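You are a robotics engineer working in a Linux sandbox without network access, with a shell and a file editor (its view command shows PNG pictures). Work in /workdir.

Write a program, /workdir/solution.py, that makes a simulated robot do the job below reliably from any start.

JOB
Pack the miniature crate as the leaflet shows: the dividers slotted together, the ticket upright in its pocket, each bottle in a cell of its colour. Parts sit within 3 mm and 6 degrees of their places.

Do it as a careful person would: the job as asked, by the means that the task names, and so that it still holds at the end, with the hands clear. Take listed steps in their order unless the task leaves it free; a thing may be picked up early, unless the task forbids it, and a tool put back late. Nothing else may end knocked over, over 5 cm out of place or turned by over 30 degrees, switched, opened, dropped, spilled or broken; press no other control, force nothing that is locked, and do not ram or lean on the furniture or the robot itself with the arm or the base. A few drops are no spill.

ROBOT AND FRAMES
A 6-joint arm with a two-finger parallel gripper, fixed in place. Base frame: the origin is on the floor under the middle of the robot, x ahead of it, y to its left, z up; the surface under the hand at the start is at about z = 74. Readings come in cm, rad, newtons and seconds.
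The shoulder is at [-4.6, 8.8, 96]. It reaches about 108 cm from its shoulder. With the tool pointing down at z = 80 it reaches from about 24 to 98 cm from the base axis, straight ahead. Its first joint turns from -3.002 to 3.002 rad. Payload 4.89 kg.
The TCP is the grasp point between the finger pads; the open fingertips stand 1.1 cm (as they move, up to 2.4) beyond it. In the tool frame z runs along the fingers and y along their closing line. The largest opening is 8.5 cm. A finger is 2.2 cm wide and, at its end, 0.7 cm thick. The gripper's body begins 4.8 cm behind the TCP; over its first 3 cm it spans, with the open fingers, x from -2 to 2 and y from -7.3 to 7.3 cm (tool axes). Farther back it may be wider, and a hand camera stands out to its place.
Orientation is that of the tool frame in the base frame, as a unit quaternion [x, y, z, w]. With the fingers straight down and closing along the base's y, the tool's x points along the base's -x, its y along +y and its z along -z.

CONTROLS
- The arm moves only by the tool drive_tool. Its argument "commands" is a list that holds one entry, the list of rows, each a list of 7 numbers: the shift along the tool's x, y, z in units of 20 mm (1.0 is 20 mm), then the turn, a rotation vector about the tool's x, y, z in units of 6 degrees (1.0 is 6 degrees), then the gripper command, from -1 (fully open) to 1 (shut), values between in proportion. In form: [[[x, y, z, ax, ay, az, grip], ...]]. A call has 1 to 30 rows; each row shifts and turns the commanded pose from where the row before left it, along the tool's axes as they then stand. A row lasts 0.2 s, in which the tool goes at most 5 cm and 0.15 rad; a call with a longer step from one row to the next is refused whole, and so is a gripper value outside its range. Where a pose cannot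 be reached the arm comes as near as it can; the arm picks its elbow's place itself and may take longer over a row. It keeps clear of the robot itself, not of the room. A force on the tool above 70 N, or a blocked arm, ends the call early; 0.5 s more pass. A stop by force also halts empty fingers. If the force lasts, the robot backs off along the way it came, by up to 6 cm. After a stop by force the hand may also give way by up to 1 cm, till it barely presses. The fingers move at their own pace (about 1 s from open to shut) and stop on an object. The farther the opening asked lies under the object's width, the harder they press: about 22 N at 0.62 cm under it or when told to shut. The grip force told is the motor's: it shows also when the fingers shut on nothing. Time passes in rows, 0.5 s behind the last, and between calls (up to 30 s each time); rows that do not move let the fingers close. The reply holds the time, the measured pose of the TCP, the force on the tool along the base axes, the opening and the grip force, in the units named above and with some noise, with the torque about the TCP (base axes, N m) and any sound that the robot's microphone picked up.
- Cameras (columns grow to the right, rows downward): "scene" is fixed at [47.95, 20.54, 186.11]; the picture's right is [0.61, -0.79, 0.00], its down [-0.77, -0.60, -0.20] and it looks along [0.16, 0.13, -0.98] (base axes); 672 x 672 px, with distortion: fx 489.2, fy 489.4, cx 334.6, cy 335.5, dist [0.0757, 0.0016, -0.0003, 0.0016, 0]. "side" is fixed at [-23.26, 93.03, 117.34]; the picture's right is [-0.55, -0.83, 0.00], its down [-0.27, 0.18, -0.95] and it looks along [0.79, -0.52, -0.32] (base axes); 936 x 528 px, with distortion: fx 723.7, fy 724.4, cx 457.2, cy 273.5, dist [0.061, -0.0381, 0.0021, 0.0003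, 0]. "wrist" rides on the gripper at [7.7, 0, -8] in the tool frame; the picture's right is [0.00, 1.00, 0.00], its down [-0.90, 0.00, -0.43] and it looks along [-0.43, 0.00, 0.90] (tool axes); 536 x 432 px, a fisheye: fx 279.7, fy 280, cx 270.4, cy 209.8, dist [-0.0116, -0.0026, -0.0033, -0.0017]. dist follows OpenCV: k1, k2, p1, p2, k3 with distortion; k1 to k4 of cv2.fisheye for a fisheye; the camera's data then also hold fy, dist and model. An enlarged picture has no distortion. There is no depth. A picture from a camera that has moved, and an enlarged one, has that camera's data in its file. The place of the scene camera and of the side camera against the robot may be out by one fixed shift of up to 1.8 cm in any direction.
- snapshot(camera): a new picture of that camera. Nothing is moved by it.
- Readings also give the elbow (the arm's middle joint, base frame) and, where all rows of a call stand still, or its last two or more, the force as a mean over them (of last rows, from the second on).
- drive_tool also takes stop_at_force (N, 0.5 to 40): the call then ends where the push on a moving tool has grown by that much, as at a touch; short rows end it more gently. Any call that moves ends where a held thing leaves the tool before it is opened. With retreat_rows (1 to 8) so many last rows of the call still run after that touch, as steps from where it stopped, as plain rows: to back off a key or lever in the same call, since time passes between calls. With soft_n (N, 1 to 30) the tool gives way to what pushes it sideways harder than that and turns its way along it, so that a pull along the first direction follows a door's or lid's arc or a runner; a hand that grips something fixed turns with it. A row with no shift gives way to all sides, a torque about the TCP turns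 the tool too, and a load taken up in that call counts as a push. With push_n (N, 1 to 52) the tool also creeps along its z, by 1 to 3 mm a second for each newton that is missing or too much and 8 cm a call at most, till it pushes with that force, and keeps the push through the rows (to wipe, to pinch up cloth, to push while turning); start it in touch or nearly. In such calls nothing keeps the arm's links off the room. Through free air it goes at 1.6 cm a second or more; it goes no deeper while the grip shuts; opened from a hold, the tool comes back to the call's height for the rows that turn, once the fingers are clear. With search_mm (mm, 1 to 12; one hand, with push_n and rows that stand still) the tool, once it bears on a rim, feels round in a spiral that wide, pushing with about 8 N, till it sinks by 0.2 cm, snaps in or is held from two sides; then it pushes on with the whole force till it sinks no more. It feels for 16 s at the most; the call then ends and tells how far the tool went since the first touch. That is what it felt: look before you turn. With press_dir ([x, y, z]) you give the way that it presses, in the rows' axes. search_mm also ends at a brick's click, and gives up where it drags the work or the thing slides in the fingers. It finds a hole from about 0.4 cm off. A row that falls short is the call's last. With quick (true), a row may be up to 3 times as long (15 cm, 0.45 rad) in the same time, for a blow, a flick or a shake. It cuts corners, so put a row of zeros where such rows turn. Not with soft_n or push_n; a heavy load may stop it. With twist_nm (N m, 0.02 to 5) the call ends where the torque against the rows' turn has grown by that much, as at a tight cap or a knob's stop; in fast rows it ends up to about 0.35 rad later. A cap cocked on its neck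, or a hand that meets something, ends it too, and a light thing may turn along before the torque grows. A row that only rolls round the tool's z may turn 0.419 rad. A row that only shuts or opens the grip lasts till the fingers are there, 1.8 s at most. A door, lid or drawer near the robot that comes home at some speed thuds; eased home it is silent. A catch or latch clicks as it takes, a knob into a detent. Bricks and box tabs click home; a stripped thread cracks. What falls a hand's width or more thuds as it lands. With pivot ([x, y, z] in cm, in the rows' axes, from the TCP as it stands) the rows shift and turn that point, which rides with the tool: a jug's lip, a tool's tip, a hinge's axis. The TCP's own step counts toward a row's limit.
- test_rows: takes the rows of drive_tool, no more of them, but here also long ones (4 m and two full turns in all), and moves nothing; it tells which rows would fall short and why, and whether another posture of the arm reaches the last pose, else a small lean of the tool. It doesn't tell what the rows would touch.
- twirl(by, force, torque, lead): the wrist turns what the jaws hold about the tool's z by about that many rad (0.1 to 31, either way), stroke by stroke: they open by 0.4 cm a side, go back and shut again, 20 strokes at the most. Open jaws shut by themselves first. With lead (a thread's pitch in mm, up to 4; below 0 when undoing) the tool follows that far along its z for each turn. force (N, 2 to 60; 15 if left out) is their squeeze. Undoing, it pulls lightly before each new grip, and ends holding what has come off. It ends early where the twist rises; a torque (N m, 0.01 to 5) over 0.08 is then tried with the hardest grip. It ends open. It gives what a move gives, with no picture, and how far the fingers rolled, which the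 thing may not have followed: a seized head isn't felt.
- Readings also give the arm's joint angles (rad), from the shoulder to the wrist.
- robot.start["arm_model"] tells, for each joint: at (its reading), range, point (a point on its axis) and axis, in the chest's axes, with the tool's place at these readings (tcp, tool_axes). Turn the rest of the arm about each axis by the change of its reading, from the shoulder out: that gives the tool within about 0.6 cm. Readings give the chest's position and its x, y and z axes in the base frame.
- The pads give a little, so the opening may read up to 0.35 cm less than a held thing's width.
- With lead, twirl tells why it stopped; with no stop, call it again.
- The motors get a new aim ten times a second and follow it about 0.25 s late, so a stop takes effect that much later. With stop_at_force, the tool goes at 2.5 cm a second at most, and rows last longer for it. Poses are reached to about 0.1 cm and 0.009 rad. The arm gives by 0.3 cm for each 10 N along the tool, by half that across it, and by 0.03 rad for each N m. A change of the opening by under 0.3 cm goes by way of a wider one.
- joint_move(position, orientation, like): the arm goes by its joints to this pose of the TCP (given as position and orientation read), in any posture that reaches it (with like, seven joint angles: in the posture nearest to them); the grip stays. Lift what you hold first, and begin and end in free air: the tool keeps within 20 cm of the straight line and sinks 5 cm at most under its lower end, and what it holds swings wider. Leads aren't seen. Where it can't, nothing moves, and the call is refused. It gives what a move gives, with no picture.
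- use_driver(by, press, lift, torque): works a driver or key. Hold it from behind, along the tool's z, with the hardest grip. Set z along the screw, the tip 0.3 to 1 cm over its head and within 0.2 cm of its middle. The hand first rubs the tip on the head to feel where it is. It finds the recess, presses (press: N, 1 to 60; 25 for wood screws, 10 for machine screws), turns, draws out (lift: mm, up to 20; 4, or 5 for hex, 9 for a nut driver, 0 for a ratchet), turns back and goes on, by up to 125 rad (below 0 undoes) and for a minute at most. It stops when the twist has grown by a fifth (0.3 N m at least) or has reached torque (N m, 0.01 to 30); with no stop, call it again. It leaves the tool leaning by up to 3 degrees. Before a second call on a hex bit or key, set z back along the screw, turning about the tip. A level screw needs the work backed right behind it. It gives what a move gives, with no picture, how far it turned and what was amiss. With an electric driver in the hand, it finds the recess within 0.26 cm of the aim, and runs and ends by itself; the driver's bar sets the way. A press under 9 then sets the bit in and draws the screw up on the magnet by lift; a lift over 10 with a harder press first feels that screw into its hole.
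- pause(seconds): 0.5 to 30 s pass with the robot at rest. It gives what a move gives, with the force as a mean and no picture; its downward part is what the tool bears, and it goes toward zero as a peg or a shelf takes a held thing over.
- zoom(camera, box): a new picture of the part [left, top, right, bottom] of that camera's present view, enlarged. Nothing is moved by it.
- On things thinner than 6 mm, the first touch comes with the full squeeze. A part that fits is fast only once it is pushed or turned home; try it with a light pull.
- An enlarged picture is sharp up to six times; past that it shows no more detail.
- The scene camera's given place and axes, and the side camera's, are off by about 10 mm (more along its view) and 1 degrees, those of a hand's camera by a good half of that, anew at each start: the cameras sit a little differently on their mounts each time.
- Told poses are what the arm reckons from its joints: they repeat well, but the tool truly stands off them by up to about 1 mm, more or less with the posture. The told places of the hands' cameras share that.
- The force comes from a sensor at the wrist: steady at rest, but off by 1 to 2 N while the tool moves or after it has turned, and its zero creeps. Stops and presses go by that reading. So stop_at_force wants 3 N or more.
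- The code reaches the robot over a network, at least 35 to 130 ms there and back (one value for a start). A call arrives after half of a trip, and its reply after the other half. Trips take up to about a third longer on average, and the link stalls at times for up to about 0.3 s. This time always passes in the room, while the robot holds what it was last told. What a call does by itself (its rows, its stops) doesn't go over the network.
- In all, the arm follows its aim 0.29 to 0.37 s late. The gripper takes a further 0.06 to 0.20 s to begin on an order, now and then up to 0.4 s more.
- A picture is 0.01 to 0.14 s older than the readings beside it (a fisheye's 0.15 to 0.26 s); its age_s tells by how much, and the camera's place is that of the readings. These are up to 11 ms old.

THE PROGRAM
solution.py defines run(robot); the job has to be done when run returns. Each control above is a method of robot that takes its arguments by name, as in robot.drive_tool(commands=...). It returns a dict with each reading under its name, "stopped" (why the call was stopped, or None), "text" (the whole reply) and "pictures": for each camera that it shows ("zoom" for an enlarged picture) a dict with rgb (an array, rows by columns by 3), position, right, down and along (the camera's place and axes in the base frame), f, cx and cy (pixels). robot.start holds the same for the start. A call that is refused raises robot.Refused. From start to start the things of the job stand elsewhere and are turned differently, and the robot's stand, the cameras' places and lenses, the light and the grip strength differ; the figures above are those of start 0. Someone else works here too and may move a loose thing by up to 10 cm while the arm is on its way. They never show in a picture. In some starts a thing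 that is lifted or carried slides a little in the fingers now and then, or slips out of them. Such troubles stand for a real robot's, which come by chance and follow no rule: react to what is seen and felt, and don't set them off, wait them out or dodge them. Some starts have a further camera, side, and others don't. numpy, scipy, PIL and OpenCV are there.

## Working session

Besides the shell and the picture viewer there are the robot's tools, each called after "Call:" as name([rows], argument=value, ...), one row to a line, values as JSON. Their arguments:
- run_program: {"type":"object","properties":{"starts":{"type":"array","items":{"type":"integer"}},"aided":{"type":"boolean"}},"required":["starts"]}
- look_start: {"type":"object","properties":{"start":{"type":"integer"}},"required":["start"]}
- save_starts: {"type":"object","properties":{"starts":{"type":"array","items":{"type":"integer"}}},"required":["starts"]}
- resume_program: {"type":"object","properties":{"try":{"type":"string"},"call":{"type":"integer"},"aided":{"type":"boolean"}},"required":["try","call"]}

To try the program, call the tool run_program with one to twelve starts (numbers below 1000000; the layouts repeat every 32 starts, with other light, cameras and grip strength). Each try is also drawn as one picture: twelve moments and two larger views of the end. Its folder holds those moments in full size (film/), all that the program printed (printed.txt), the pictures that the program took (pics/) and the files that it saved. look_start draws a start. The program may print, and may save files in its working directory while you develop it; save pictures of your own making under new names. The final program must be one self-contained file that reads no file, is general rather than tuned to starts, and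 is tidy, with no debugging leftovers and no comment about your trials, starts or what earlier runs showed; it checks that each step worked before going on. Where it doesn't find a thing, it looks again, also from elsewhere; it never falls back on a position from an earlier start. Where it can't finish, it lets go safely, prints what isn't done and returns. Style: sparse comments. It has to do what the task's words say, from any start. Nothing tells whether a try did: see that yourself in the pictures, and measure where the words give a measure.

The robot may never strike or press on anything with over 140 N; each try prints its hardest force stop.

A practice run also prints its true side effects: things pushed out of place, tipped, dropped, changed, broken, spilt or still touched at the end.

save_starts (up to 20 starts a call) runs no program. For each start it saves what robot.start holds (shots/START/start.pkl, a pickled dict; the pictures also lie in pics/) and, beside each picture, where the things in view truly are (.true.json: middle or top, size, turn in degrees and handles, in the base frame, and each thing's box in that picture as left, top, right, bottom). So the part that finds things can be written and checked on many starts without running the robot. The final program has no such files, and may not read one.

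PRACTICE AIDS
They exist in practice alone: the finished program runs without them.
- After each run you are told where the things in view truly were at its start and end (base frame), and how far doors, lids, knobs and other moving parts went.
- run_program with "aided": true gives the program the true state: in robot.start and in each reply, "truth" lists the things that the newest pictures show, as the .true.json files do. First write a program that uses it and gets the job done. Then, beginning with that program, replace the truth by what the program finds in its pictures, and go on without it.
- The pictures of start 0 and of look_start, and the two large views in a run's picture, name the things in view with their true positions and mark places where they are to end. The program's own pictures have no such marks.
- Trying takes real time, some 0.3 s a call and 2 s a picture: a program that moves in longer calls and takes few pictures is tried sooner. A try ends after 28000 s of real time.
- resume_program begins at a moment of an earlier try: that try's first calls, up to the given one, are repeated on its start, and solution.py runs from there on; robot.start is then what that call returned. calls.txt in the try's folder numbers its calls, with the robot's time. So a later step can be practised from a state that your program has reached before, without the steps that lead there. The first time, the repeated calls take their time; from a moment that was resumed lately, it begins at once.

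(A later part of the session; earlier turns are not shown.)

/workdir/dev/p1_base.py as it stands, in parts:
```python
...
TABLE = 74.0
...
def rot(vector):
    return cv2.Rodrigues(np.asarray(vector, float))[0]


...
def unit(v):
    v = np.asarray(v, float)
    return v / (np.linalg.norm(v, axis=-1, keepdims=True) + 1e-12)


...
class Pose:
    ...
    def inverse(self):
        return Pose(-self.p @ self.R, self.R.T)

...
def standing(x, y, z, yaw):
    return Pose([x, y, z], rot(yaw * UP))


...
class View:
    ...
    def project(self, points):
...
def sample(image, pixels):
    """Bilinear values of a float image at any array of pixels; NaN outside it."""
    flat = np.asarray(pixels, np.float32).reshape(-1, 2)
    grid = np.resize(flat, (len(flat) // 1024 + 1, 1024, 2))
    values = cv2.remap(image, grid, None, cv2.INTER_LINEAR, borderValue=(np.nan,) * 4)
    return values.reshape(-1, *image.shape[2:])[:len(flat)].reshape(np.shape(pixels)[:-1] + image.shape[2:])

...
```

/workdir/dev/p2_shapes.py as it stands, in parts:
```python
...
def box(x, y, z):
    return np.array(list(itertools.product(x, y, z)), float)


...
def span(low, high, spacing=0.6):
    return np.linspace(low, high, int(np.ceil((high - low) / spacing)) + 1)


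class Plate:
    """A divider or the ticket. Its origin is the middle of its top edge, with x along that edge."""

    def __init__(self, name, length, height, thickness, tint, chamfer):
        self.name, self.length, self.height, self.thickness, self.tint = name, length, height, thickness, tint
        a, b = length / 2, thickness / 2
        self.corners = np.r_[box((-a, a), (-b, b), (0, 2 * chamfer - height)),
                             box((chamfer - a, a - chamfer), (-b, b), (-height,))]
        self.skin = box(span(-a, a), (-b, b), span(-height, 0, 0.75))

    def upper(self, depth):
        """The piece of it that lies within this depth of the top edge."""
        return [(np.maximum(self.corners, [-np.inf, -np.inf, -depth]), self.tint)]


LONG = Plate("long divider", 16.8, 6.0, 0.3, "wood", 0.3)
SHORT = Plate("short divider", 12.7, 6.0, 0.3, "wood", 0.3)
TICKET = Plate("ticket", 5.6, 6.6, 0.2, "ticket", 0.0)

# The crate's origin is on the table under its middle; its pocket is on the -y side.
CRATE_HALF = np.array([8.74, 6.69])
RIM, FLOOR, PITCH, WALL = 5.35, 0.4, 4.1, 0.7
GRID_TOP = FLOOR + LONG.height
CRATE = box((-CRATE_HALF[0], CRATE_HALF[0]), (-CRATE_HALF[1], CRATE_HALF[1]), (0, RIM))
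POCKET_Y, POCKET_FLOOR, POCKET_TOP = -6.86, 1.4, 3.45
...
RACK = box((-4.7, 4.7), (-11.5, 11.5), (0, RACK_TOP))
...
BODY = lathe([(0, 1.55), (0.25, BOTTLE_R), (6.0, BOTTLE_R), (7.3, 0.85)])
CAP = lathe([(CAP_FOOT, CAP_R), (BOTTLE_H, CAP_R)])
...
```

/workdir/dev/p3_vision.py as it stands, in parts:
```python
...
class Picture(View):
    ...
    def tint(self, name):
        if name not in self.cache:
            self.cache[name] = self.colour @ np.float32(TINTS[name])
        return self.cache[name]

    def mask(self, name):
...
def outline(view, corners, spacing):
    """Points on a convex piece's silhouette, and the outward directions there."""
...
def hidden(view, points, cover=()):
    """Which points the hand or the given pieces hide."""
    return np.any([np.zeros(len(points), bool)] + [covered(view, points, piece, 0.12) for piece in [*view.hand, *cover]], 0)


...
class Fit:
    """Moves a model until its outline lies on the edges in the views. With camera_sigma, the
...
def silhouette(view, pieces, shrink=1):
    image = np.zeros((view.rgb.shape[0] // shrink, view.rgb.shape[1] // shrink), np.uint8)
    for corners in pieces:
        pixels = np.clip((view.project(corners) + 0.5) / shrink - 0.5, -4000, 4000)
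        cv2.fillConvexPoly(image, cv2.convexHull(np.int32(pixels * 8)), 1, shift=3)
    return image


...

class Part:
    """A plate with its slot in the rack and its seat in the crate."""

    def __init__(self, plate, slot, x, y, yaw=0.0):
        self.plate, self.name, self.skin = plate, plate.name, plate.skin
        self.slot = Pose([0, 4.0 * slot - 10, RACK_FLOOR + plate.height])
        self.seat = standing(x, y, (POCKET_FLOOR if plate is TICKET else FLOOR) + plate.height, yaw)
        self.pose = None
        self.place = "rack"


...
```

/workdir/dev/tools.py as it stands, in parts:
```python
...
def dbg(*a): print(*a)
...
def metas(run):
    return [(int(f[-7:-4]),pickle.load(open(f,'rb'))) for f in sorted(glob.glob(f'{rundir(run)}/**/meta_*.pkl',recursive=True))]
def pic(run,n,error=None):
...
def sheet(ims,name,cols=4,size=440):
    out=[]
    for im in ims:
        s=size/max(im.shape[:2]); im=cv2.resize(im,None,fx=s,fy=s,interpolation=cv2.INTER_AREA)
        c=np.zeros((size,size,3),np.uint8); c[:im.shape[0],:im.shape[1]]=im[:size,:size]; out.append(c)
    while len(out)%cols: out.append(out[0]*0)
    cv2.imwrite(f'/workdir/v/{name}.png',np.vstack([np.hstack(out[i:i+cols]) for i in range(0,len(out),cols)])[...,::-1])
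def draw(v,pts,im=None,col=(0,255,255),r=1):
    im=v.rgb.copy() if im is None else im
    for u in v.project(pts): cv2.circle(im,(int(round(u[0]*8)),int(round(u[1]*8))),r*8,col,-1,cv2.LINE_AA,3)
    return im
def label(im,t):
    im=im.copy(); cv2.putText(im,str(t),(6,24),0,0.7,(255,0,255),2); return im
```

Call:
run_program(starts=[0,1,2,4,7,9], aided=true)

```text
start 0: the program ran to its end; ended at 70 s after 51 calls; force stops 0; side effects: none; picture: runs/014_start0/film.png
truly, at the start (base frame, cm): long divider middle [41.2, 72.3, 77.6], turned -21.0 degrees; long divider middle [42.6, 76.1, 77.6], turned -21.0 degrees; short divider middle [37.0, 61.1, 77.6], turned -21.0 degrees; short divider middle [38.4, 64.8, 77.6], turned -21.0 degrees; short divider middle [39.8, 68.6, 77.6], turned -21.0 degrees; batch ticket middle [35.7, 57.4, 77.9], turned -21.0 degrees; round red miniature middle [89.4, 32.8, 78.9], turned 159.0 degrees; round blue miniature middle [73.4, 51.8, 78.9], turned -11.0 degrees; round white miniature middle [78.9, 29.4, 78.9], turned -180.0 degrees; round red miniature middle [78.5, 43.3, 78.9], turned 129.0 degrees; round blue miniature middle [55.0, 28.8, 78.9], turned 65.0 degrees; round white miniature middle [84.3, 45.5, 78.9], turned 46.0 degrees; round red miniature middle [60.2, 15.7, 78.9], turned -170.0 degrees; round blue miniature middle [80.5, 17.8, 78.9], turned -119.0 degrees; round white miniature middle [68.2, 31.3, 78.9], turned 4.0 degrees; round red miniature middle [100.3, 43.3, 78.9], turned 10.0 degrees
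truly, at the end (base frame, cm): long divider middle [41.2, 72.2, 77.6], turned -21.0 degrees; long divider middle [42.0, 74.2, 78.3], turned -21.0 degrees; short divider middle [37.0, 61.1, 77.6], turned -21.0 degrees; short divider middle [38.4, 64.8, 77.6], turned -21.0 degrees; short divider middle [39.8, 68.6, 77.6], turned -21.0 degrees; batch ticket middle [35.7, 57.4, 77.9], turned -21.0 degrees; round red miniature middle [89.4, 32.8, 78.9], turned 159.0 degrees; round blue miniature middle [73.4, 51.8, 78.9], turned -11.0 degrees; round white miniature middle [78.9, 29.4, 78.9], turned -180.0 degrees; round red miniature middle [78.5, 43.3, 78.9], turned 129.0 degrees; round blue miniature middle [55.0, 28.8, 78.9], turned 65.0 degrees; round white miniature middle [84.3, 45.5, 78.9], turned 46.0 degrees; round red miniature middle [60.2, 15.7, 78.9], turned -170.0 degrees; round blue miniature middle [80.5, 17.8, 78.9], turned -119.0 degrees; round white miniature middle [68.2, 31.3, 78.9], turned 4.0 degrees; round red miniature middle [100.3, 43.3, 78.9], turned 10.0 degrees
  lies [-0.1  8.1  4.3] slot y 10.0 tilt 44 yaw -1 [76.0, 80.5]

start 1: the program ran to its end; ended at 70 s after 40 calls; force stops 0; side effects: none; picture: runs/014_start1/film.png
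truly, at the start (base frame, cm): long divider middle [35.0, 82.0, 77.6], turned -29.0 degrees; long divider middle [36.9, 85.5, 77.6], turned -29.0 degrees; short divider middle [29.2, 71.5, 77.6], turned -29.0 degrees; short divider middle [31.2, 75.0, 77.6], turned -29.0 degrees; short divider middle [33.1, 78.5, 77.6], turned -29.0 degrees; batch ticket middle [27.3, 68.1, 77.9], turned -29.0 degrees; round red miniature middle [61.2, 24.6, 78.9], turned 166.0 degrees; round blue miniature middle [50.9, 39.4, 78.9], turned -111.0 degrees; round white miniature middle [66.1, 31.7, 78.9], turned 102.0 degrees; round red miniature middle [56.0, 66.4, 78.9], turned -135.0 degrees; round blue miniature middle [44.0, 32.7, 78.9], turned 155.0 degrees; round white miniature middle [78.5, 54.6, 78.9], turned 159.0 degrees; round red miniature middle [59.0, 60.2, 78.9], turned -30.0 degrees; round blue miniature middle [84.2, 29.5, 78.9], turned 155.0 degrees; round white miniature middle [73.9, 17.9, 78.9], turned 148.0 degrees; round red miniature middle [76.5, 45.5, 78.9], turned -158.0 degrees
truly, at the end (base frame, cm): long divider middle [35.0, 82.0, 77.6], turned -29.0 degrees; long divider middle [37.6, 86.4, 79.2], turned -28.0 degrees; short divider middle [29.3, 71.5, 77.6], turned -29.0 degrees; short divider middle [31.2, 75.0, 77.6], turned -29.0 degrees; short divider middle [33.1, 78.5, 77.6], turned -29.0 degrees; batch ticket middle [27.3, 68.0, 77.9], turned -29.0 degrees; round red miniature middle [61.2, 24.6, 78.9], turned 166.0 degrees; round blue miniature middle [50.9, 39.4, 78.9], turned -111.0 degrees; round white miniature middle [66.1, 31.7, 78.9], turned 102.0 degrees; round red miniature middle [56.0, 66.4, 78.9], turned -135.0 degrees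; round blue miniature middle [44.0, 32.7, 78.9], turned 155.0 degrees; round white miniature middle [78.5, 54.6, 78.9], turned 159.0 degrees; round red miniature middle [59.0, 60.2, 78.9], turned -30.0 degrees; round blue miniature middle [84.2, 29.5, 78.9], turned 155.0 degrees; round white miniature middle [73.9, 17.9, 78.9], turned 148.0 degrees; round red miniature middle [76.5, 45.5, 78.9], turned -158.0 degrees

start 2: the program ran to its end; ended at 173 s after 102 calls; force stops 0; side effects: none; picture: runs/014_start2/film.png
truly, at the start (base frame, cm): long divider middle [33.7, 87.7, 77.6], turned -62.0 degrees; long divider middle [37.3, 89.6, 77.6], turned -62.0 degrees; short divider middle [23.1, 82.1, 77.6], turned -62.0 degrees; short divider middle [26.7, 84.0, 77.6], turned -62.0 degrees; short divider middle [30.2, 85.9, 77.6], turned -62.0 degrees; batch ticket middle [19.7, 80.3, 77.9], turned -62.0 degrees; round red miniature middle [51.3, 28.7, 78.9], turned 7.0 degrees; round blue miniature middle [63.4, 66.9, 78.9], turned 99.0 degrees; round white miniature middle [48.8, 75.2, 78.9], turned 33.0 degrees; round red miniature middle [52.5, 43.5, 78.9], turned 115.0 degrees; round blue miniature middle [39.8, 48.8, 78.9], turned -105.0 degrees; round white miniature middle [77.4, 48.2, 78.9], turned 4.0 degrees; round red miniature middle [64.1, 28.9, 78.9], turned -10.0 degrees; round blue miniature middle [54.4, 58.7, 78.9], turned -86.0 degrees; round white miniature middle [70.4, 52.6, 78.9], turned 62.0 degrees; round red miniature middle [64.7, 57.4, 78.9], turned 124.0 degrees
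truly, at the end (base frame, cm): long divider middle [39.2, 64.7, 77.4], turned -45.0 degrees; long divider middle [42.1, 67.7, 77.4], turned -45.0 degrees; short divider middle [23.0, 82.0, 77.6], turned -62.0 degrees; short divider middle [26.6, 83.9, 77.6], turned -62.0 degrees; short divider middle [29.9, 85.3, 79.2], turned -63.0 degrees; batch ticket middle [19.5, 80.2, 77.9], turned -62.0 degrees; round red miniature middle [51.3, 28.7, 78.9], turned 7.0 degrees; round blue miniature middle [63.4, 66.9, 78.9], turned 99.0 degrees; round white miniature middle [48.8, 75.2, 78.9], turned 33.0 degrees; round red miniature middle [52.5, 43.5, 78.9], turned 115.0 degrees; round blue miniature middle [39.8, 48.8, 78.9], turned -105.0 degrees; round white miniature middle [77.4, 48.2, 78.9], turned 4.0 degrees; round red miniature middle [64.1, 28.9, 78.9], turned -10.0 degrees; round blue miniature middle [54.4, 58.7, 78.9], turned -86.0 degrees; round white miniature middle [70.4, 52.6, 78.9], turned 62.0 degrees; round red miniature middle [64.7, 57.4, 78.9], turned 124.0 degrees

start 4: the program ran to its end; ended at 221 s after 136 calls; force stops 0; side effects: none; picture: runs/014_start4/film.png
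truly, at the start (base frame, cm): long divider middle [24.4, 92.8, 77.6], turned -44.0 degrees; long divider middle [27.2, 95.7, 77.6], turned -44.0 degrees; short divider middle [16.1, 84.2, 77.6], turned -44.0 degrees; short divider middle [18.9, 87.1, 77.6], turned -44.0 degrees; short divider middle [21.6, 90.0, 77.6], turned -44.0 degrees; batch ticket middle [13.4, 81.3, 77.9], turned -44.0 degrees; round red miniature middle [32.9, 56.7, 78.9], turned 124.0 degrees; round blue miniature middle [52.5, 30.4, 78.9], turned -62.0 degrees; round white miniature middle [59.4, 65.2, 78.9], turned 94.0 degrees; round red miniature middle [28.5, 79.8, 78.9], turned -42.0 degrees; round blue miniature middle [37.3, 51.3, 78.9], turned -81.0 degrees; round white miniature middle [68.7, 63.9, 78.9], turned 35.0 degrees; round red miniature middle [69.5, 33.7, 78.9], turned -17.0 degrees; round blue miniature middle [59.2, 39.9, 78.9], turned -75.0 degrees; round white miniature middle [76.5, 51.2, 78.9], turned -91.0 degrees; round red miniature middle [50.7, 52.7, 78.9], turned -175.0 degrees
truly, at the end (base frame, cm): long divider middle [39.1, 64.7, 77.4], turned -45.0 degrees; long divider middle [42.0, 67.6, 77.4], turned -45.0 degrees; short divider middle [16.1, 84.2, 77.6], turned -44.0 degrees; short divider middle [19.4, 87.5, 79.2], turned -43.0 degrees; short divider middle [40.6, 66.2, 77.4], turned 45.0 degrees; batch ticket middle [13.4, 81.3, 77.9], turned -44.0 degrees; round red miniature middle [32.9, 56.7, 78.9], turned 124.0 degrees; round blue miniature middle [52.5, 30.4, 78.9], turned -62.0 degrees; round white miniature middle [59.4, 65.2, 78.9], turned 94.0 degrees; round red miniature middle [28.5, 79.8, 78.9], turned -42.0 degrees; round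 blue miniature middle [37.3, 51.3, 78.9], turned -81.0 degrees; round white miniature middle [68.7, 63.9, 78.9], turned 35.0 degrees; round red miniature middle [69.5, 33.7, 78.9], turned -17.0 degrees; round blue miniature middle [59.2, 39.9, 78.9], turned -75.0 degrees; round white miniature middle [76.5, 51.2, 78.9], turned -91.0 degrees; round red miniature middle [50.7, 52.7, 78.9], turned -175.0 degrees

start 7: the program ran to its end; ended at 121 s after 78 calls; force stops 0; side effects: none; picture: runs/014_start7/film.png
truly, at the start (base frame, cm): long divider middle [30.2, 66.6, 77.6], turned -48.0 degrees; long divider middle [33.2, 69.3, 77.6], turned -48.0 degrees; short divider middle [21.2, 58.6, 77.6], turned -48.0 degrees; short divider middle [24.2, 61.3, 77.6], turned -48.0 degrees; short divider middle [27.2, 64.0, 77.6], turned -48.0 degrees; batch ticket middle [18.3, 56.1, 77.9], turned -48.0 degrees; round red miniature middle [61.3, 37.1, 78.9], turned -168.0 degrees; round blue miniature middle [73.9, 40.4, 78.9], turned 42.0 degrees; round white miniature middle [53.6, 23.9, 78.9], turned -155.0 degrees; round red miniature middle [50.7, 57.1, 78.9], turned 47.0 degrees; round blue miniature middle [51.4, 17.2, 78.9], turned -175.0 degrees; round white miniature middle [55.0, 33.0, 78.9], turned -125.0 degrees; round red miniature middle [88.9, 42.0, 78.9], turned -22.0 degrees; round blue miniature middle [74.8, 22.8, 78.9], turned -46.0 degrees; round white miniature middle [59.2, 51.1, 78.9], turned 40.0 degrees; round red miniature middle [36.9, 34.5, 78.9], turned -41.0 degrees
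truly, at the end (base frame, cm): long divider middle [36.1, 72.1, 75.3], turned -49.0 degrees; long divider middle [45.6, 49.9, 77.4], turned -45.0 degrees; short divider middle [21.2, 58.6, 77.6], turned -48.0 degrees; short divider middle [24.2, 61.3, 77.6], turned -48.0 degrees; short divider middle [27.2, 63.9, 77.6], turned -48.0 degrees; batch ticket middle [18.3, 56.1, 77.9], turned -48.0 degrees; round red miniature middle [61.3, 37.1, 78.9], turned -168.0 degrees; round blue miniature middle [73.9, 40.4, 78.9], turned 42.0 degrees; round white miniature middle [53.6, 23.9, 78.9], turned -155.0 degrees; round red miniature middle [50.7, 57.1, 78.9], turned 47.0 degrees; round blue miniature middle [51.4, 17.2, 78.9], turned -175.0 degrees; round white miniature middle [55.0, 33.0, 78.9], turned -125.0 degrees; round red miniature middle [88.9, 42.0, 78.9], turned -22.0 degrees; round blue miniature middle [74.8, 22.8, 78.9], turned -46.0 degrees; round white miniature middle [59.2, 51.1, 78.9], turned 40.0 degrees; round red miniature middle [36.9, 34.5, 78.9], turned -41.0 degrees
  lies [-0.3 14.   1.3] slot y 6.0 tilt 67 yaw 0 [74.0, 76.6]

start 9: the program ran to its end; ended at 329 s after 205 calls; force stops 0; side effects: none; picture: runs/014_start9/film.png
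truly, at the start (base frame, cm): long divider middle [27.0, 69.6, 77.6], turned -25.0 degrees; long divider middle [28.7, 73.3, 77.6], turned -25.0 degrees; short divider middle [21.9, 58.8, 77.6], turned -25.0 degrees; short divider middle [23.6, 62.4, 77.6], turned -25.0 degrees; short divider middle [25.3, 66.0, 77.6], turned -25.0 degrees; batch ticket middle [20.3, 55.3, 77.9], turned -25.0 degrees; round red miniature middle [84.6, 26.5, 78.9], turned 122.0 degrees; round blue miniature middle [63.5, 62.6, 78.9], turned 91.0 degrees; round white miniature middle [58.7, 57.6, 78.9], turned 100.0 degrees; round red miniature middle [36.5, 46.4, 78.9], turned 61.0 degrees; round blue miniature middle [68.8, 38.7, 78.9], turned 144.0 degrees; round white miniature middle [61.7, 18.1, 78.9], turned 109.0 degrees; round red miniature middle [45.0, 30.2, 78.9], turned 79.0 degrees; round blue miniature middle [73.0, 33.4, 78.9], turned 164.0 degrees; round white miniature middle [55.1, 63.9, 78.9], turned 113.0 degrees; round red miniature middle [75.0, 45.5, 78.9], turned 147.0 degrees
truly, at the end (base frame, cm): long divider middle [46.4, 50.6, 77.4], turned -45.0 degrees; long divider middle [49.3, 53.5, 77.4], turned -45.0 degrees; short divider middle [44.9, 54.9, 77.4], turned 45.0 degrees; short divider middle [50.7, 49.1, 77.4], turned -135.0 degrees; short divider middle [47.9, 52.0, 77.4], turned -135.0 degrees; batch ticket middle [17.1, 51.9, 75.3], turned -21.0 degrees; round red miniature middle [84.6, 26.5, 78.9], turned 122.0 degrees; round blue miniature middle [63.5, 62.6, 78.9], turned 91.0 degrees; round white miniature middle [58.7, 57.6, 78.9], turned 100.0 degrees; round red miniature middle [36.5, 46.4, 78.9], turned 61.0 degrees; round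 blue miniature middle [68.8, 38.7, 78.9], turned 144.0 degrees; round white miniature middle [61.7, 18.1, 78.9], turned 109.0 degrees; round red miniature middle [45.0, 30.2, 78.9], turned 79.0 degrees; round blue miniature middle [73.0, 33.4, 78.9], turned 164.0 degrees; round white miniature middle [55.1, 63.9, 78.9], turned 113.0 degrees; round red miniature middle [75.0, 45.5, 78.9], turned 147.0 degrees
  lies [ -1.8 -14.2   1.3] slot y -10.0 tilt 110 yaw 4 [74.0, 76.5]
```

```bash
cd /workdir/dev && cat > t8.py <<'EOF'
from tools import *
ims=[]
for s in (0,7,9):
    run=(14,s)
    for n,m in metas(run):
        if m['tag']=='fallen': ims.append(label(pic(run,n).rgb,f'{s}:{n}'))
sheet(ims,'a',4,480)
EOF
python3 t8.py
```

```text
(no output)
```

View /workdir/v/a.png

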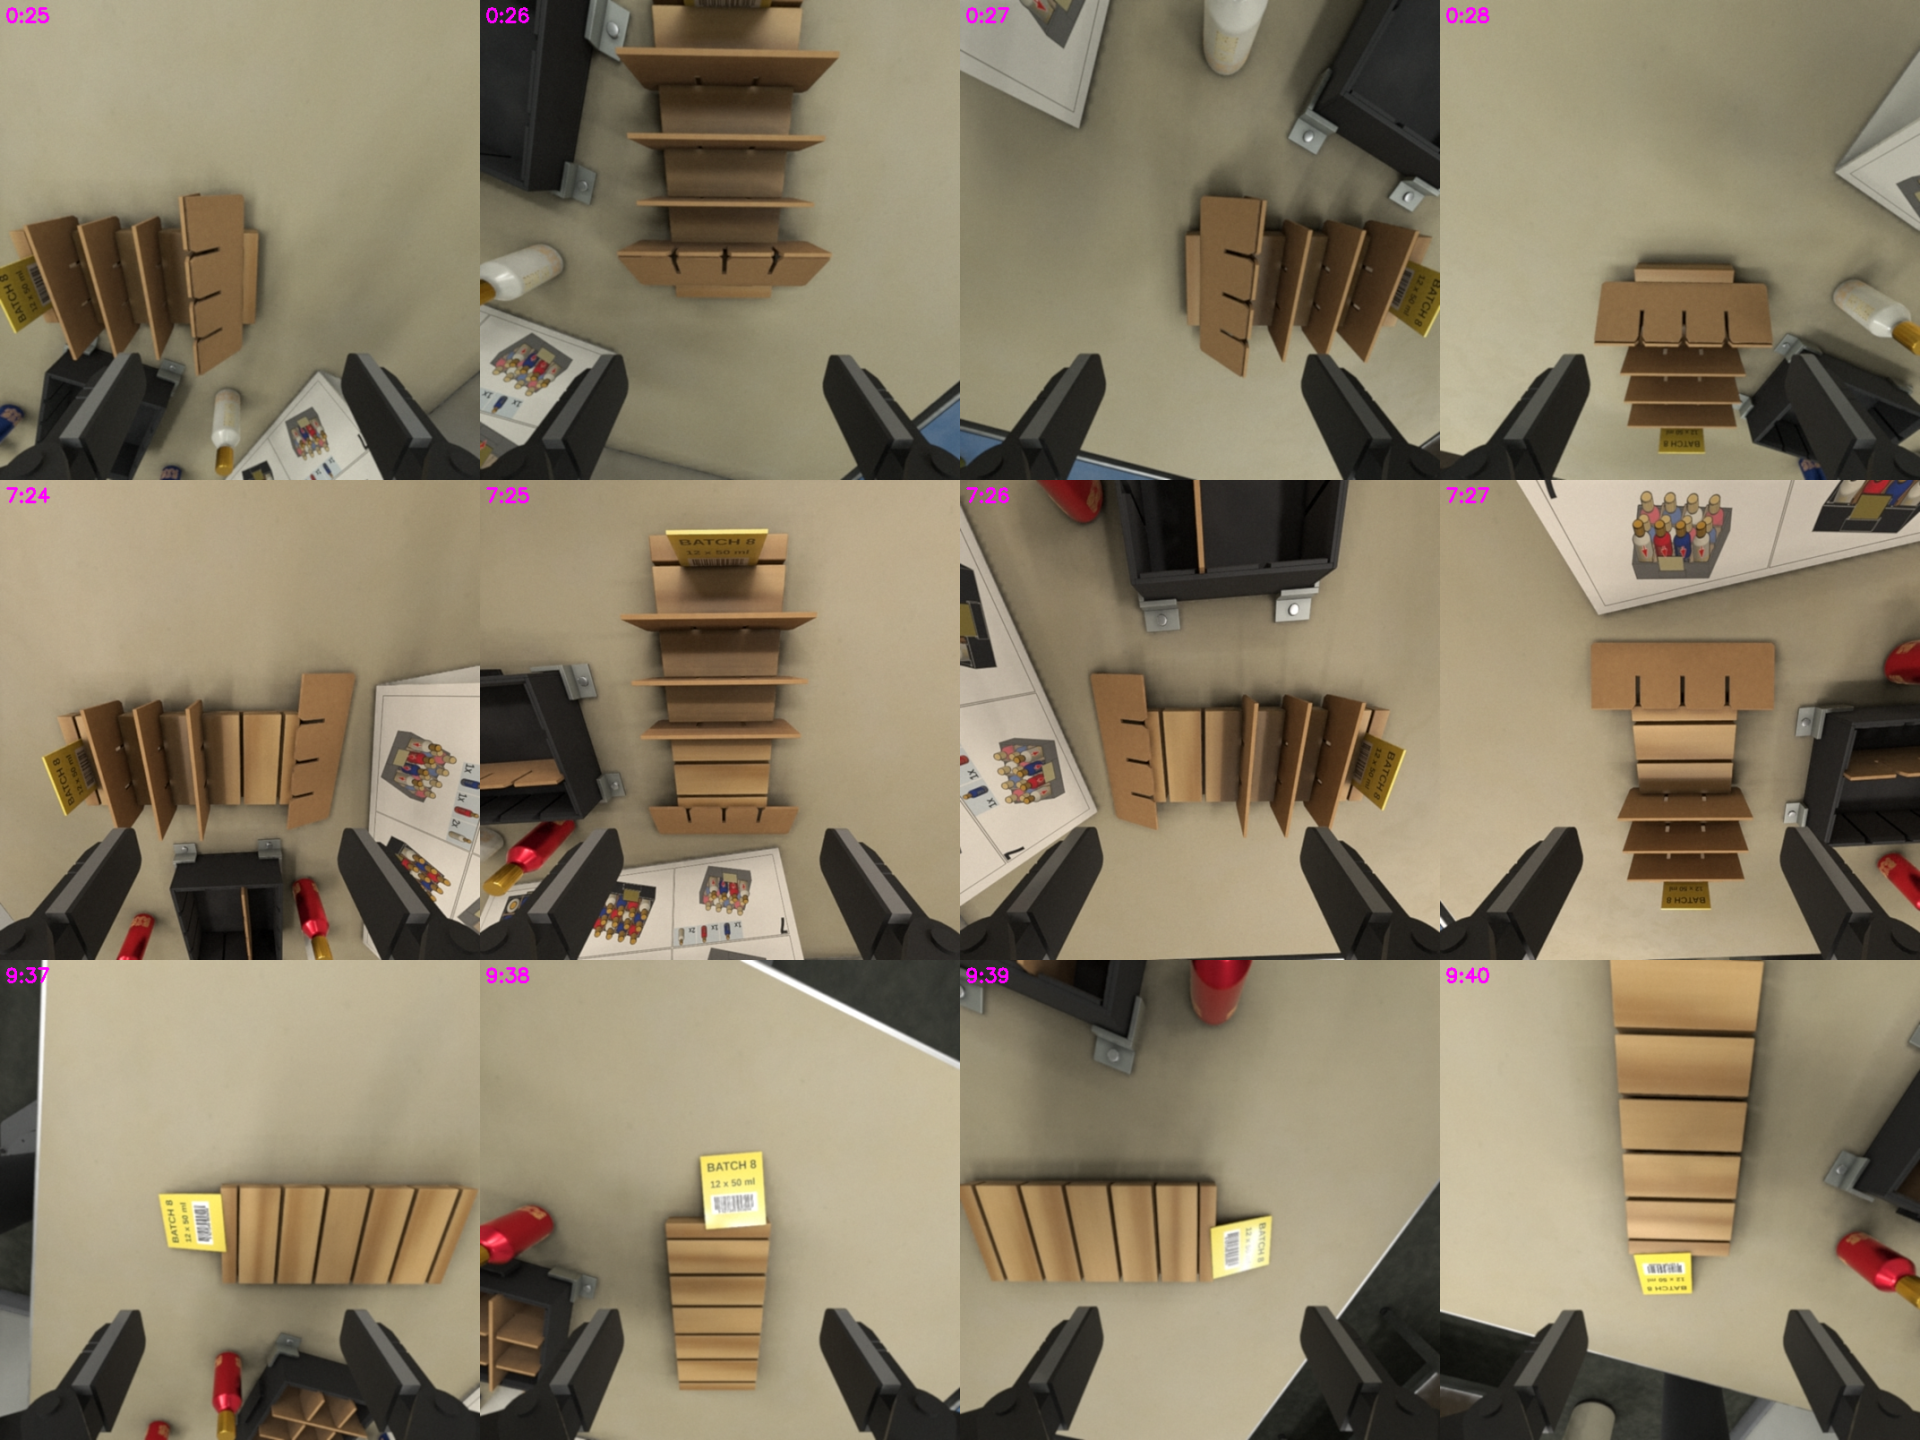

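```bash
cd /workdir/dev && python3 - <<'EOF'
import re
s=open('p2_shapes.py').read()
old=s[s.index('class Plate:'):s.index("# The crate's origin")]
new='''class Plate:
    """A divider or the ticket. Its origin is the middle of its top edge, with x along that edge.
    Its marks (slots or barcode) and the blank points beside them tell the top from the foot."""

    def __init__(self, name, length, height, thickness, tint, chamfer, marks, blank, depths):
        self.name, self.length, self.height, self.thickness, self.tint = name, length, height, thickness, tint
        a, b = length / 2, thickness / 2
        self.corners = np.r_[box((-a, a), (-b, b), (0, 2 * chamfer - height)),
                             box((chamfer - a, a - chamfer), (-b, b), (-height,))]
        self.skin = box(span(-a, a), (-b, b), span(-height, 0, 0.75))
        self.middle, self.foot = np.array([0, 0, -height / 2]), np.array([0, 0, -height])
        self.marks, self.blank = (box(np.r_[x, -np.array(x)], (0,), -span(*depths, 0.2)) for x in (marks, blank))

    def upper(self, depth):
        """The piece of it that lies within this depth of the top edge."""
        return [(np.maximum(self.corners, [-np.inf, -np.inf, -depth]), self.tint)]


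LONG = Plate("long divider", 16.8, 6.0, 0.3, "wood", 0.3, (0, 4.1), (0.7, 3.4, 4.8), (0.7, 2.5))
SHORT = Plate("short divider", 12.7, 6.0, 0.3, "wood", 0.3, (2.05,), (1.35, 2.75), (3.5, 5.3))
TICKET = Plate("ticket", 5.6, 6.6, 0.2, "ticket", 0.0, (0.3, 0.9, 1.5), (2.5,), (4.2, 5.2))
HALF_TURN = standing(0, 0, 0, np.pi)

'''
s=s.replace(old,new)
open('p2_shapes.py','w').write(s)
s=open('p3_vision.py').read()
new='''def stray_map(view, plate, known):
    """Above zero where the plate's material shows outside the known things, below zero where it cannot be."""
    material = cv2.morphologyEx(view.mask(plate.tint), cv2.MORPH_CLOSE, np.ones((9, 9)))
    clear = 1 - cv2.dilate(silhouette(view, [*known, *view.hand]), np.ones((5, 5)))
    return clear * (material - (1 - material) * (0.3 + 0.7 * view.mask("table")))


def find_plate(views, plate, centre, known):
    """The pose, at any tilt, in which the plate best covers what the known things leave unexplained; or None."""
    cells = box(span(0.5, plate.length - 0.5, 1.1) - plate.length / 2, (0,), span(0.5, plate.height - 0.5, 1.1) - plate.height / 2)
    maps = [cv2.GaussianBlur(stray_map(view, plate, known), (0, 0), 0.35 * view.f[0] / np.linalg.norm(centre - view.pose.p))
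            for view in views]

    def score(x):
        R = Rotation.from_euler("ZYX", x[:, 3:]).as_matrix()
        points = x[:, None, :3] + cells @ R.transpose(0, 2, 1)
        total = 3 * np.minimum(0, points[..., 2].min(1) - TABLE)
        for view, gain in zip(views, maps):
            ray = x[:, :3] - view.pose.p
            area = (abs((unit(ray) * R[:, :, 1]).sum(1)) + 0.08) * (25 / np.linalg.norm(ray, axis=1)) ** 2
            total += area * np.nan_to_num(sample(gain, view.project(points))).mean(1)
        return total * plate.length * plate.height / len(views)

    random = np.random.default_rng(0)
    x = random.uniform([-10, -10, 0.2, 0, -0.15, 0], [10, 10, 7, np.pi, 0.15, np.pi], (12000, 6)) + np.r_[centre[:2], TABLE, 0, 0, 0]
    for count, step in zip(np.geomspace(120, 6, 30).astype(int), np.geomspace(1.2, 0.04, 30)):
        x = x[np.argsort(-score(x))[:count]]
        trials = x + step * random.normal(size=(40, count, 6)) * [1, 1, 0.7, 0.15, 0.08, 0.25] * (np.arange(40) > 0)[:, None, None]
        x = trials[score(trials.reshape(-1, 6)).reshape(40, count).argmax(0), np.arange(count)]
    best = x[score(x).argmax()]
    rough = Pose(best[:3], Rotation.from_euler("ZYX", best[3:]).as_matrix())
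    fit = Fit(views, [(plate.corners - plate.middle, plate.tint)], rough, np.array([1, 1, 1, 0.3, 0.1, 0.1]), (0.7, 0.5, 0.3, 0.15, 0.1),
              lambda view, pose, points, tint: ~hidden(view, points, known))
    dbg('find_plate', score(x).max().round(1), best.round(2), fit.shift.round(2), round(fit.support, 2), len(fit.marks))
    if fit.support < 0.45 or len(fit.marks) < 25:
        return None
    level = lambda points: np.nan_to_num([sample(view.tint(plate.tint), view.project(points)).mean() for view in views]).mean()
    ways = [fit.pose * Pose(np.zeros(3), rot([turn, 0, 0])) * Pose(-plate.middle) for turn in (0, np.pi)]
    dbg('ways', [(round(pose.R[2, 2], 2), round(level(pose(plate.marks)) / level(pose(plate.blank)), 2)) for pose in ways])
    pose = min(ways, key=lambda pose: level(pose(plate.marks)) / level(pose(plate.blank)) - (pose.R[2, 2] > 0.85))
    return pose if pose.R[2, 1] > 0 else pose * HALF_TURN


class Part:'''
s=s.replace('class Part:',new)
open('p3_vision.py','w').write(s)
EOF
cat > t9.py <<'EOF'
from tools import *
ims=[]
PL=[LONG,LONG,SHORT,SHORT,SHORT,TICKET]
def T(m):
    t=m['truth']; return t.get('things') if isinstance(t,dict) else t
for s,k in ((0,0),(1,0),(2,2),(4,3),(7,1),(9,5)):
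    run=(14,s)
    views=[pic(run,n) for n,m in metas(run) if m['tag']=='fallen']
    m=views[0].meta; plate=PL[k]
    rack=Pose(*m['rack'])
    others=[Pose(*p)(PL[i].corners) for i,(pl,p) in enumerate(m['parts']) if i!=k]
    t0=time.time()
    fit=Fit(views,[(RACK,'wood')],rack,np.array([1,1,0,0,0,0.1]),(0.8,0.4,0.2,0.1),lambda v,pose,pts,tint: ~hidden(v,pts,others))
    print(s,'rack',fit.shift.round(2),round(fit.support,2))
    D=fit.pose*rack.inverse()
    others=[(D*Pose(*p) if pl=='rack' else Pose(*p))(PL[i].corners) for i,(pl,p) in enumerate(m['parts']) if i!=k]
    known=[Pose(*p)(np.r_[BODY,CAP]) for c,p in m['bottles']]
    if plate is not TICKET: known+=others+[fit.pose(RACK)]
    centre=Pose(*m['parts'][k][1]).p
    pose=find_plate(views,plate,centre,known)
    print('  time',round(time.time()-t0,1))
    if pose:
        c=pose(plate.middle); t=min([t for v in views for t in T(v.meta) if t['name'].endswith(plate.name)],key=lambda t:np.linalg.norm(t['centre']-c))
        print('  off',(c-t['centre']).round(2),'tilt',np.degrees(np.arccos(pose.R[2,2])).round(1),t['tilt'],'yaw',np.degrees(pose.yaw).round(1),t['yaw'],'roll',pose.R[2,0].round(3))
    for v in views[:3]:
        g=stray_map(v,plate,known); im=(v.rgb*0.6).astype(np.uint8); im[g>0.5]=(255,120,0); im[(g<0)&(g>-0.5)]//=3
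        if pose: im=draw(v,outline(v,pose(plate.corners),0.5)[0],im)
        ims.append(im)
sheet(ims,'a',6,320)
EOF
python3 t9.py
```

```text
0 rack [-0.37  0.21  0.    0.    0.   -0.01] 0.45
find_plate 24.2 [ 4.207e+01  7.413e+01  7.818e+01  2.790e+00 -1.000e-02 -8.600e-01] [ 0.05 -0.1   0.28  0.04  0.02  0.01] 0.83 266
ways [(np.float64(0.68), np.float32(0.54)), (np.float64(-0.68), np.float32(0.98))]
  time 1.2
  off [-0.03 -0.19  0.14] tilt 47.4 44 yaw -20.8 -21.0 roll 0.003
1 rack [-0.44  0.44  0.    0.    0.   -0.01] 0.29
find_plate 16.9 [ 3.770e+01  8.634e+01  7.974e+01  2.650e+00  0.000e+00 -1.000e-02] [ 0.04 -0.03 -0.52  0.01 -0.   -0.  ] 0.96 410
ways [(np.float64(1.0), np.float32(0.67)), (np.float64(-1.0), np.float32(1.0))]
  time 1.1
  off [ 0.08 -0.01  0.02] tilt 0.2 0 yaw -28.5 -28.0 roll 0.002
2 rack [ 0.02 -0.21  0.    0.    0.    0.01] 0.5
find_plate 5.6 [ 2.978e+01  8.525e+01  7.966e+01  2.050e+00  1.000e-02 -6.000e-02] [ 0.04  0.02 -0.4   0.01 -0.    0.  ] 0.84 231
ways [(np.float64(1.0), np.float32(0.83)), (np.float64(-1.0), np.float32(1.0))]
  time 1.0
  off [-0.13 -0.01  0.06] tilt 2.9 3 yaw -62.6 -63.0 roll 0.007
4 rack [-0.42 -0.01  0.    0.    0.   -0.  ] 0.52
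find_plate 6.6 [ 1.933e+01  8.753e+01  7.964e+01  2.390e+00 -1.000e-02  1.000e-02] [-0.01 -0.03 -0.47 -0.01  0.01  0.  ] 0.9 253
ways [(np.float64(1.0), np.float32(0.86)), (np.float64(-1.0), np.float32(1.0))]
  time 0.9
  off [-0.05  0.04 -0.03] tilt 0.0 0 yaw -43.1 -43.0 roll 0.001
7 rack [ 0.06 -0.09  0.    0.    0.    0.  ] 0.26
find_plate 68.4 [35.97 72.17 75.21  2.29  0.    1.85] [0.01 0.07 0.07 0.12 0.   0.  ] 0.95 455
ways [(np.float64(-0.39), np.float32(0.99)), (np.float64(0.39), np.float32(0.45))]
  time 1.2
  off [-0.07  0.13 -0.05] tilt 67.1 67 yaw -48.9 -49.0 roll -0.001
9 rack [ 0.06  0.23  0.    0.    0.   -0.01] 0.45
find_plate 7.0 [1.722e+01 5.184e+01 7.482e+01 2.760e+00 6.000e-02 1.320e+00] [ 0.05  0.48  0.08 -0.11  0.01  0.04] 0.91 314
ways [(np.float64(0.35), np.float32(0.82)), (np.float64(-0.35), np.float32(-0.22))]
  time 0.7
  off [ 0.04 -0.06  0.  ] tilt 110.4 110 yaw -21.0 -21.0 roll 0.022
```

View /workdir/v/a.png

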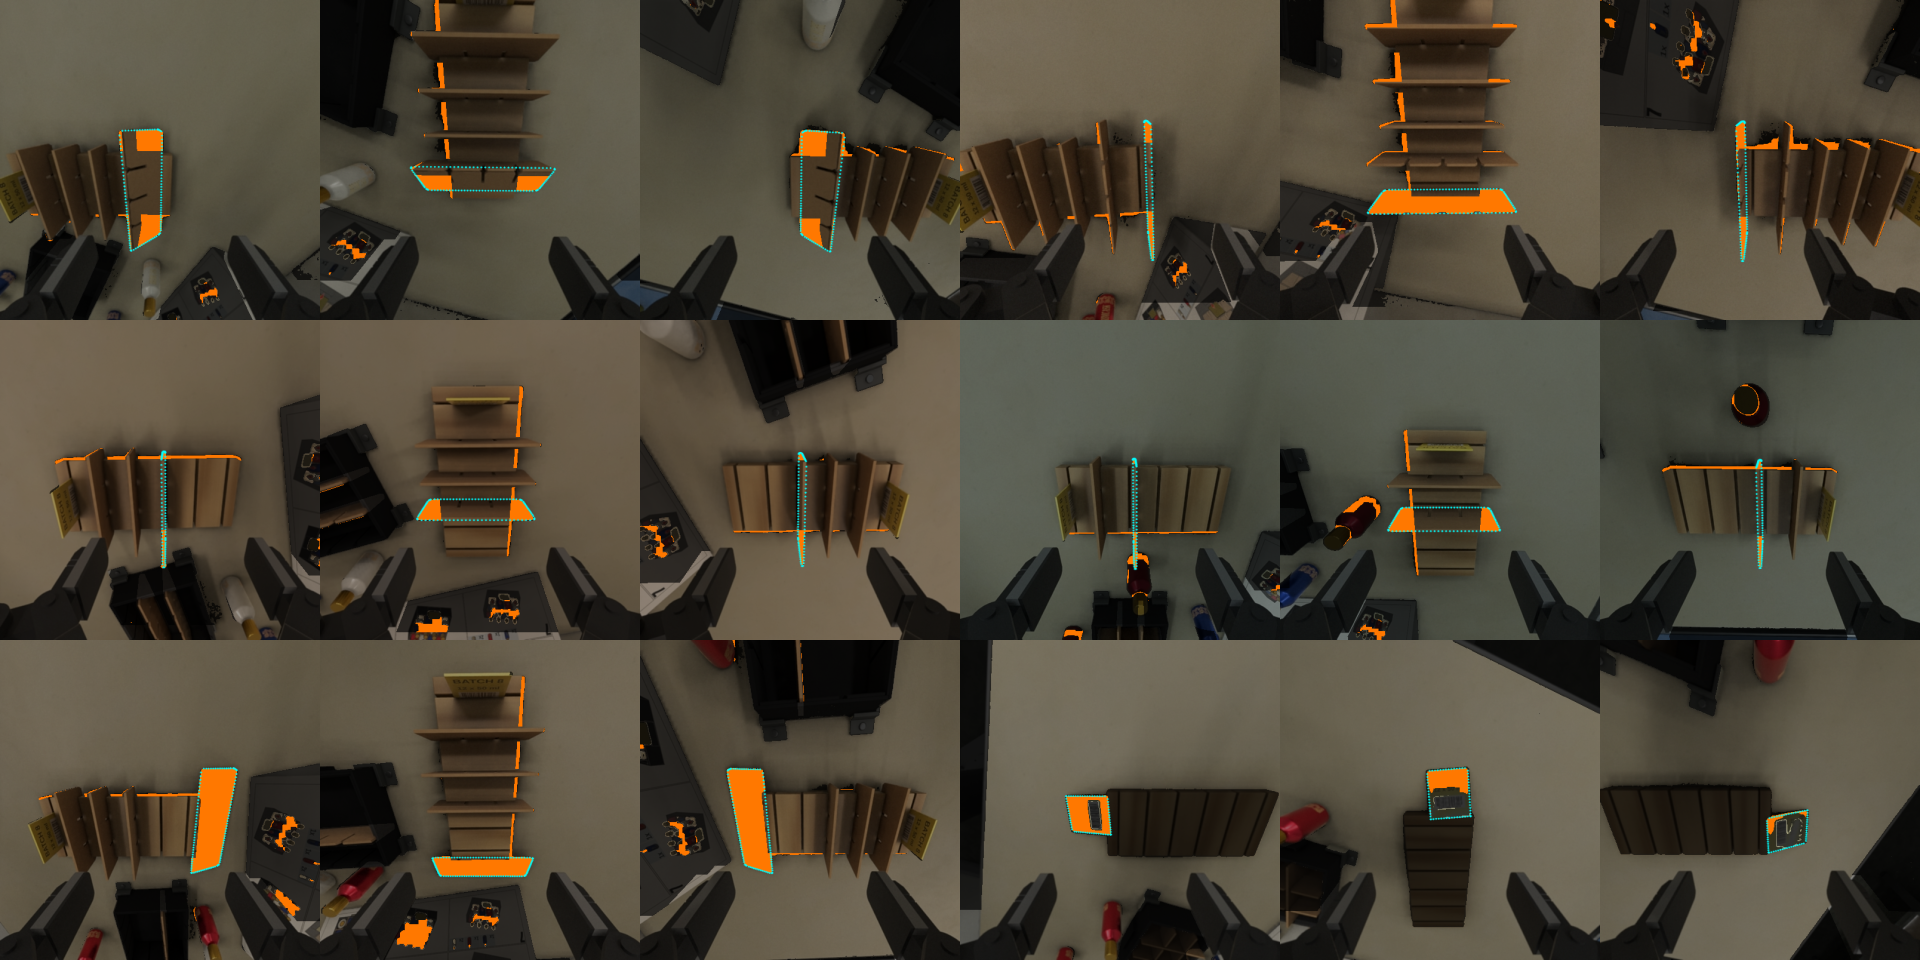

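```bash
cd /workdir/dev && cat > t10.py <<'EOF'
from tools import *
PL=[LONG,LONG,SHORT,SHORT,SHORT,TICKET]
for run,k in (((14,9),5),((14,4),3),((14,2),2)):
    views=[pic(run,n) for n,m in metas(run) if m['tag']=='fallen']
    m=views[0].meta
    rack=Pose(*m['rack'])
    others=[Pose(*p)(PL[i].corners) for i,(pl,p) in enumerate(m['parts']) if i!=k]
    res=[]
    for hx in (4.8,4.9,5.0,5.1):
        for hy in (11.3,11.4,11.5,11.6):
            fit=Fit(views,[(box((-hx,hx),(-hy,hy),(0,2.2)),'wood')],rack,np.array([1,1,0,0,0,0.1]),(0.8,0.4,0.2,0.1),lambda v,pose,pts,tint: ~hidden(v,pts,others))
            res.append((round(fit.support,2),hx,hy,fit.shift.round(2).tolist()))
    print(run,sorted(res)[::-1][:3])
run=(14,9)
for n,m in metas(run):
    if m['tag']=='fallen':
        v=pic(run,n); c=np.array([17.1,51.9,75.3]); u=v.project(c).astype(int)
        for du in ((0,0),(15,0),(-15,0),(0,15),(0,-15),(20,20),(-20,-20)):
            col=v.colour[u[1]+du[1],u[0]+du[0]]; l=np.log(col+0.025)
            print(v.rgb[u[1]+du[1],u[0]+du[0]],np.round([l[1],l[0]-l[1],l[2]-l[1]],2),end=' ')
        print()
EOF
python3 t10.py
```

```text
(14, 9) [(np.float64(0.81), 5.0, 11.5, [-0.23, 0.23, 0.0, 0.0, 0.0, -0.01]), (np.float64(0.8), 5.0, 11.6, [-0.23, 0.22, 0.0, 0.0, 0.0, -0.0]), (np.float64(0.73), 5.0, 11.4, [-0.23, 0.34, 0.0, 0.0, 0.0, -0.0])]
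(14, 4) [(np.float64(0.82), 5.0, 11.6, [-0.15, -0.01, 0.0, 0.0, 0.0, -0.0]), (np.float64(0.77), 5.0, 11.5, [-0.15, -0.01, 0.0, 0.0, 0.0, -0.0]), (np.float64(0.74), 4.9, 11.6, [-0.18, -0.01, 0.0, 0.0, 0.0, -0.0])]
(14, 2) [(np.float64(0.85), 5.0, 11.6, [-0.26, -0.28, 0.0, 0.0, 0.0, 0.01]), (np.float64(0.79), 5.0, 11.5, [-0.26, -0.22, 0.0, 0.0, 0.0, 0.01]), (np.float64(0.76), 4.9, 11.6, [-0.3, -0.28, 0.0, 0.0, 0.0, 0.0])]
[251 235 127] [ 0.55 -0.01 -0.36] [189 189 187] [ 0.26 -0.07  0.19] [253 232 102] [ 0.53  0.02 -0.6 ] [254 235 107] [ 0.54  0.01 -0.55] [255 254 207] [ 0.58 -0.05 -0.02] [255 251 240] [ 0.55 -0.06  0.14] [253 236 104] [ 0.54  0.   -0.58] 
[255 250 150] [ 0.6  -0.05 -0.29] [254 248 151] [ 0.6  -0.05 -0.26] [255 245 146] [ 0.58 -0.03 -0.3 ] [177 176 173] [ 0.32 -0.06  0.19] [255 244 128] [ 0.57 -0.02 -0.42] [244 245 242] [ 0.55 -0.07  0.19] [254 238 122] [ 0.54 -0.01 -0.45] 
[254 250 198] [ 0.6  -0.05 -0.01] [255 255 236] [ 0.62 -0.07  0.13] [201 200 196] [ 0.37 -0.06  0.18] [254 255 223] [ 0.62 -0.07  0.08] [249 242 179] [ 0.57 -0.04 -0.07] [251 245 180] [ 0.55 -0.05 -0.1 ] [247 230 122] [ 0.52  0.   -0.41] 
[255 248 152] [ 0.59 -0.04 -0.26] [254 245 135] [ 0.58 -0.03 -0.34] [255 255 174] [ 0.6  -0.06 -0.18] [247 235 111] [ 0.47 -0.01 -0.6 ] [253 243 106] [ 0.58 -0.03 -0.56] [250 230 114] [ 0.49  0.01 -0.47] [255 247 102] [ 0.59 -0.04 -0.64] 
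```

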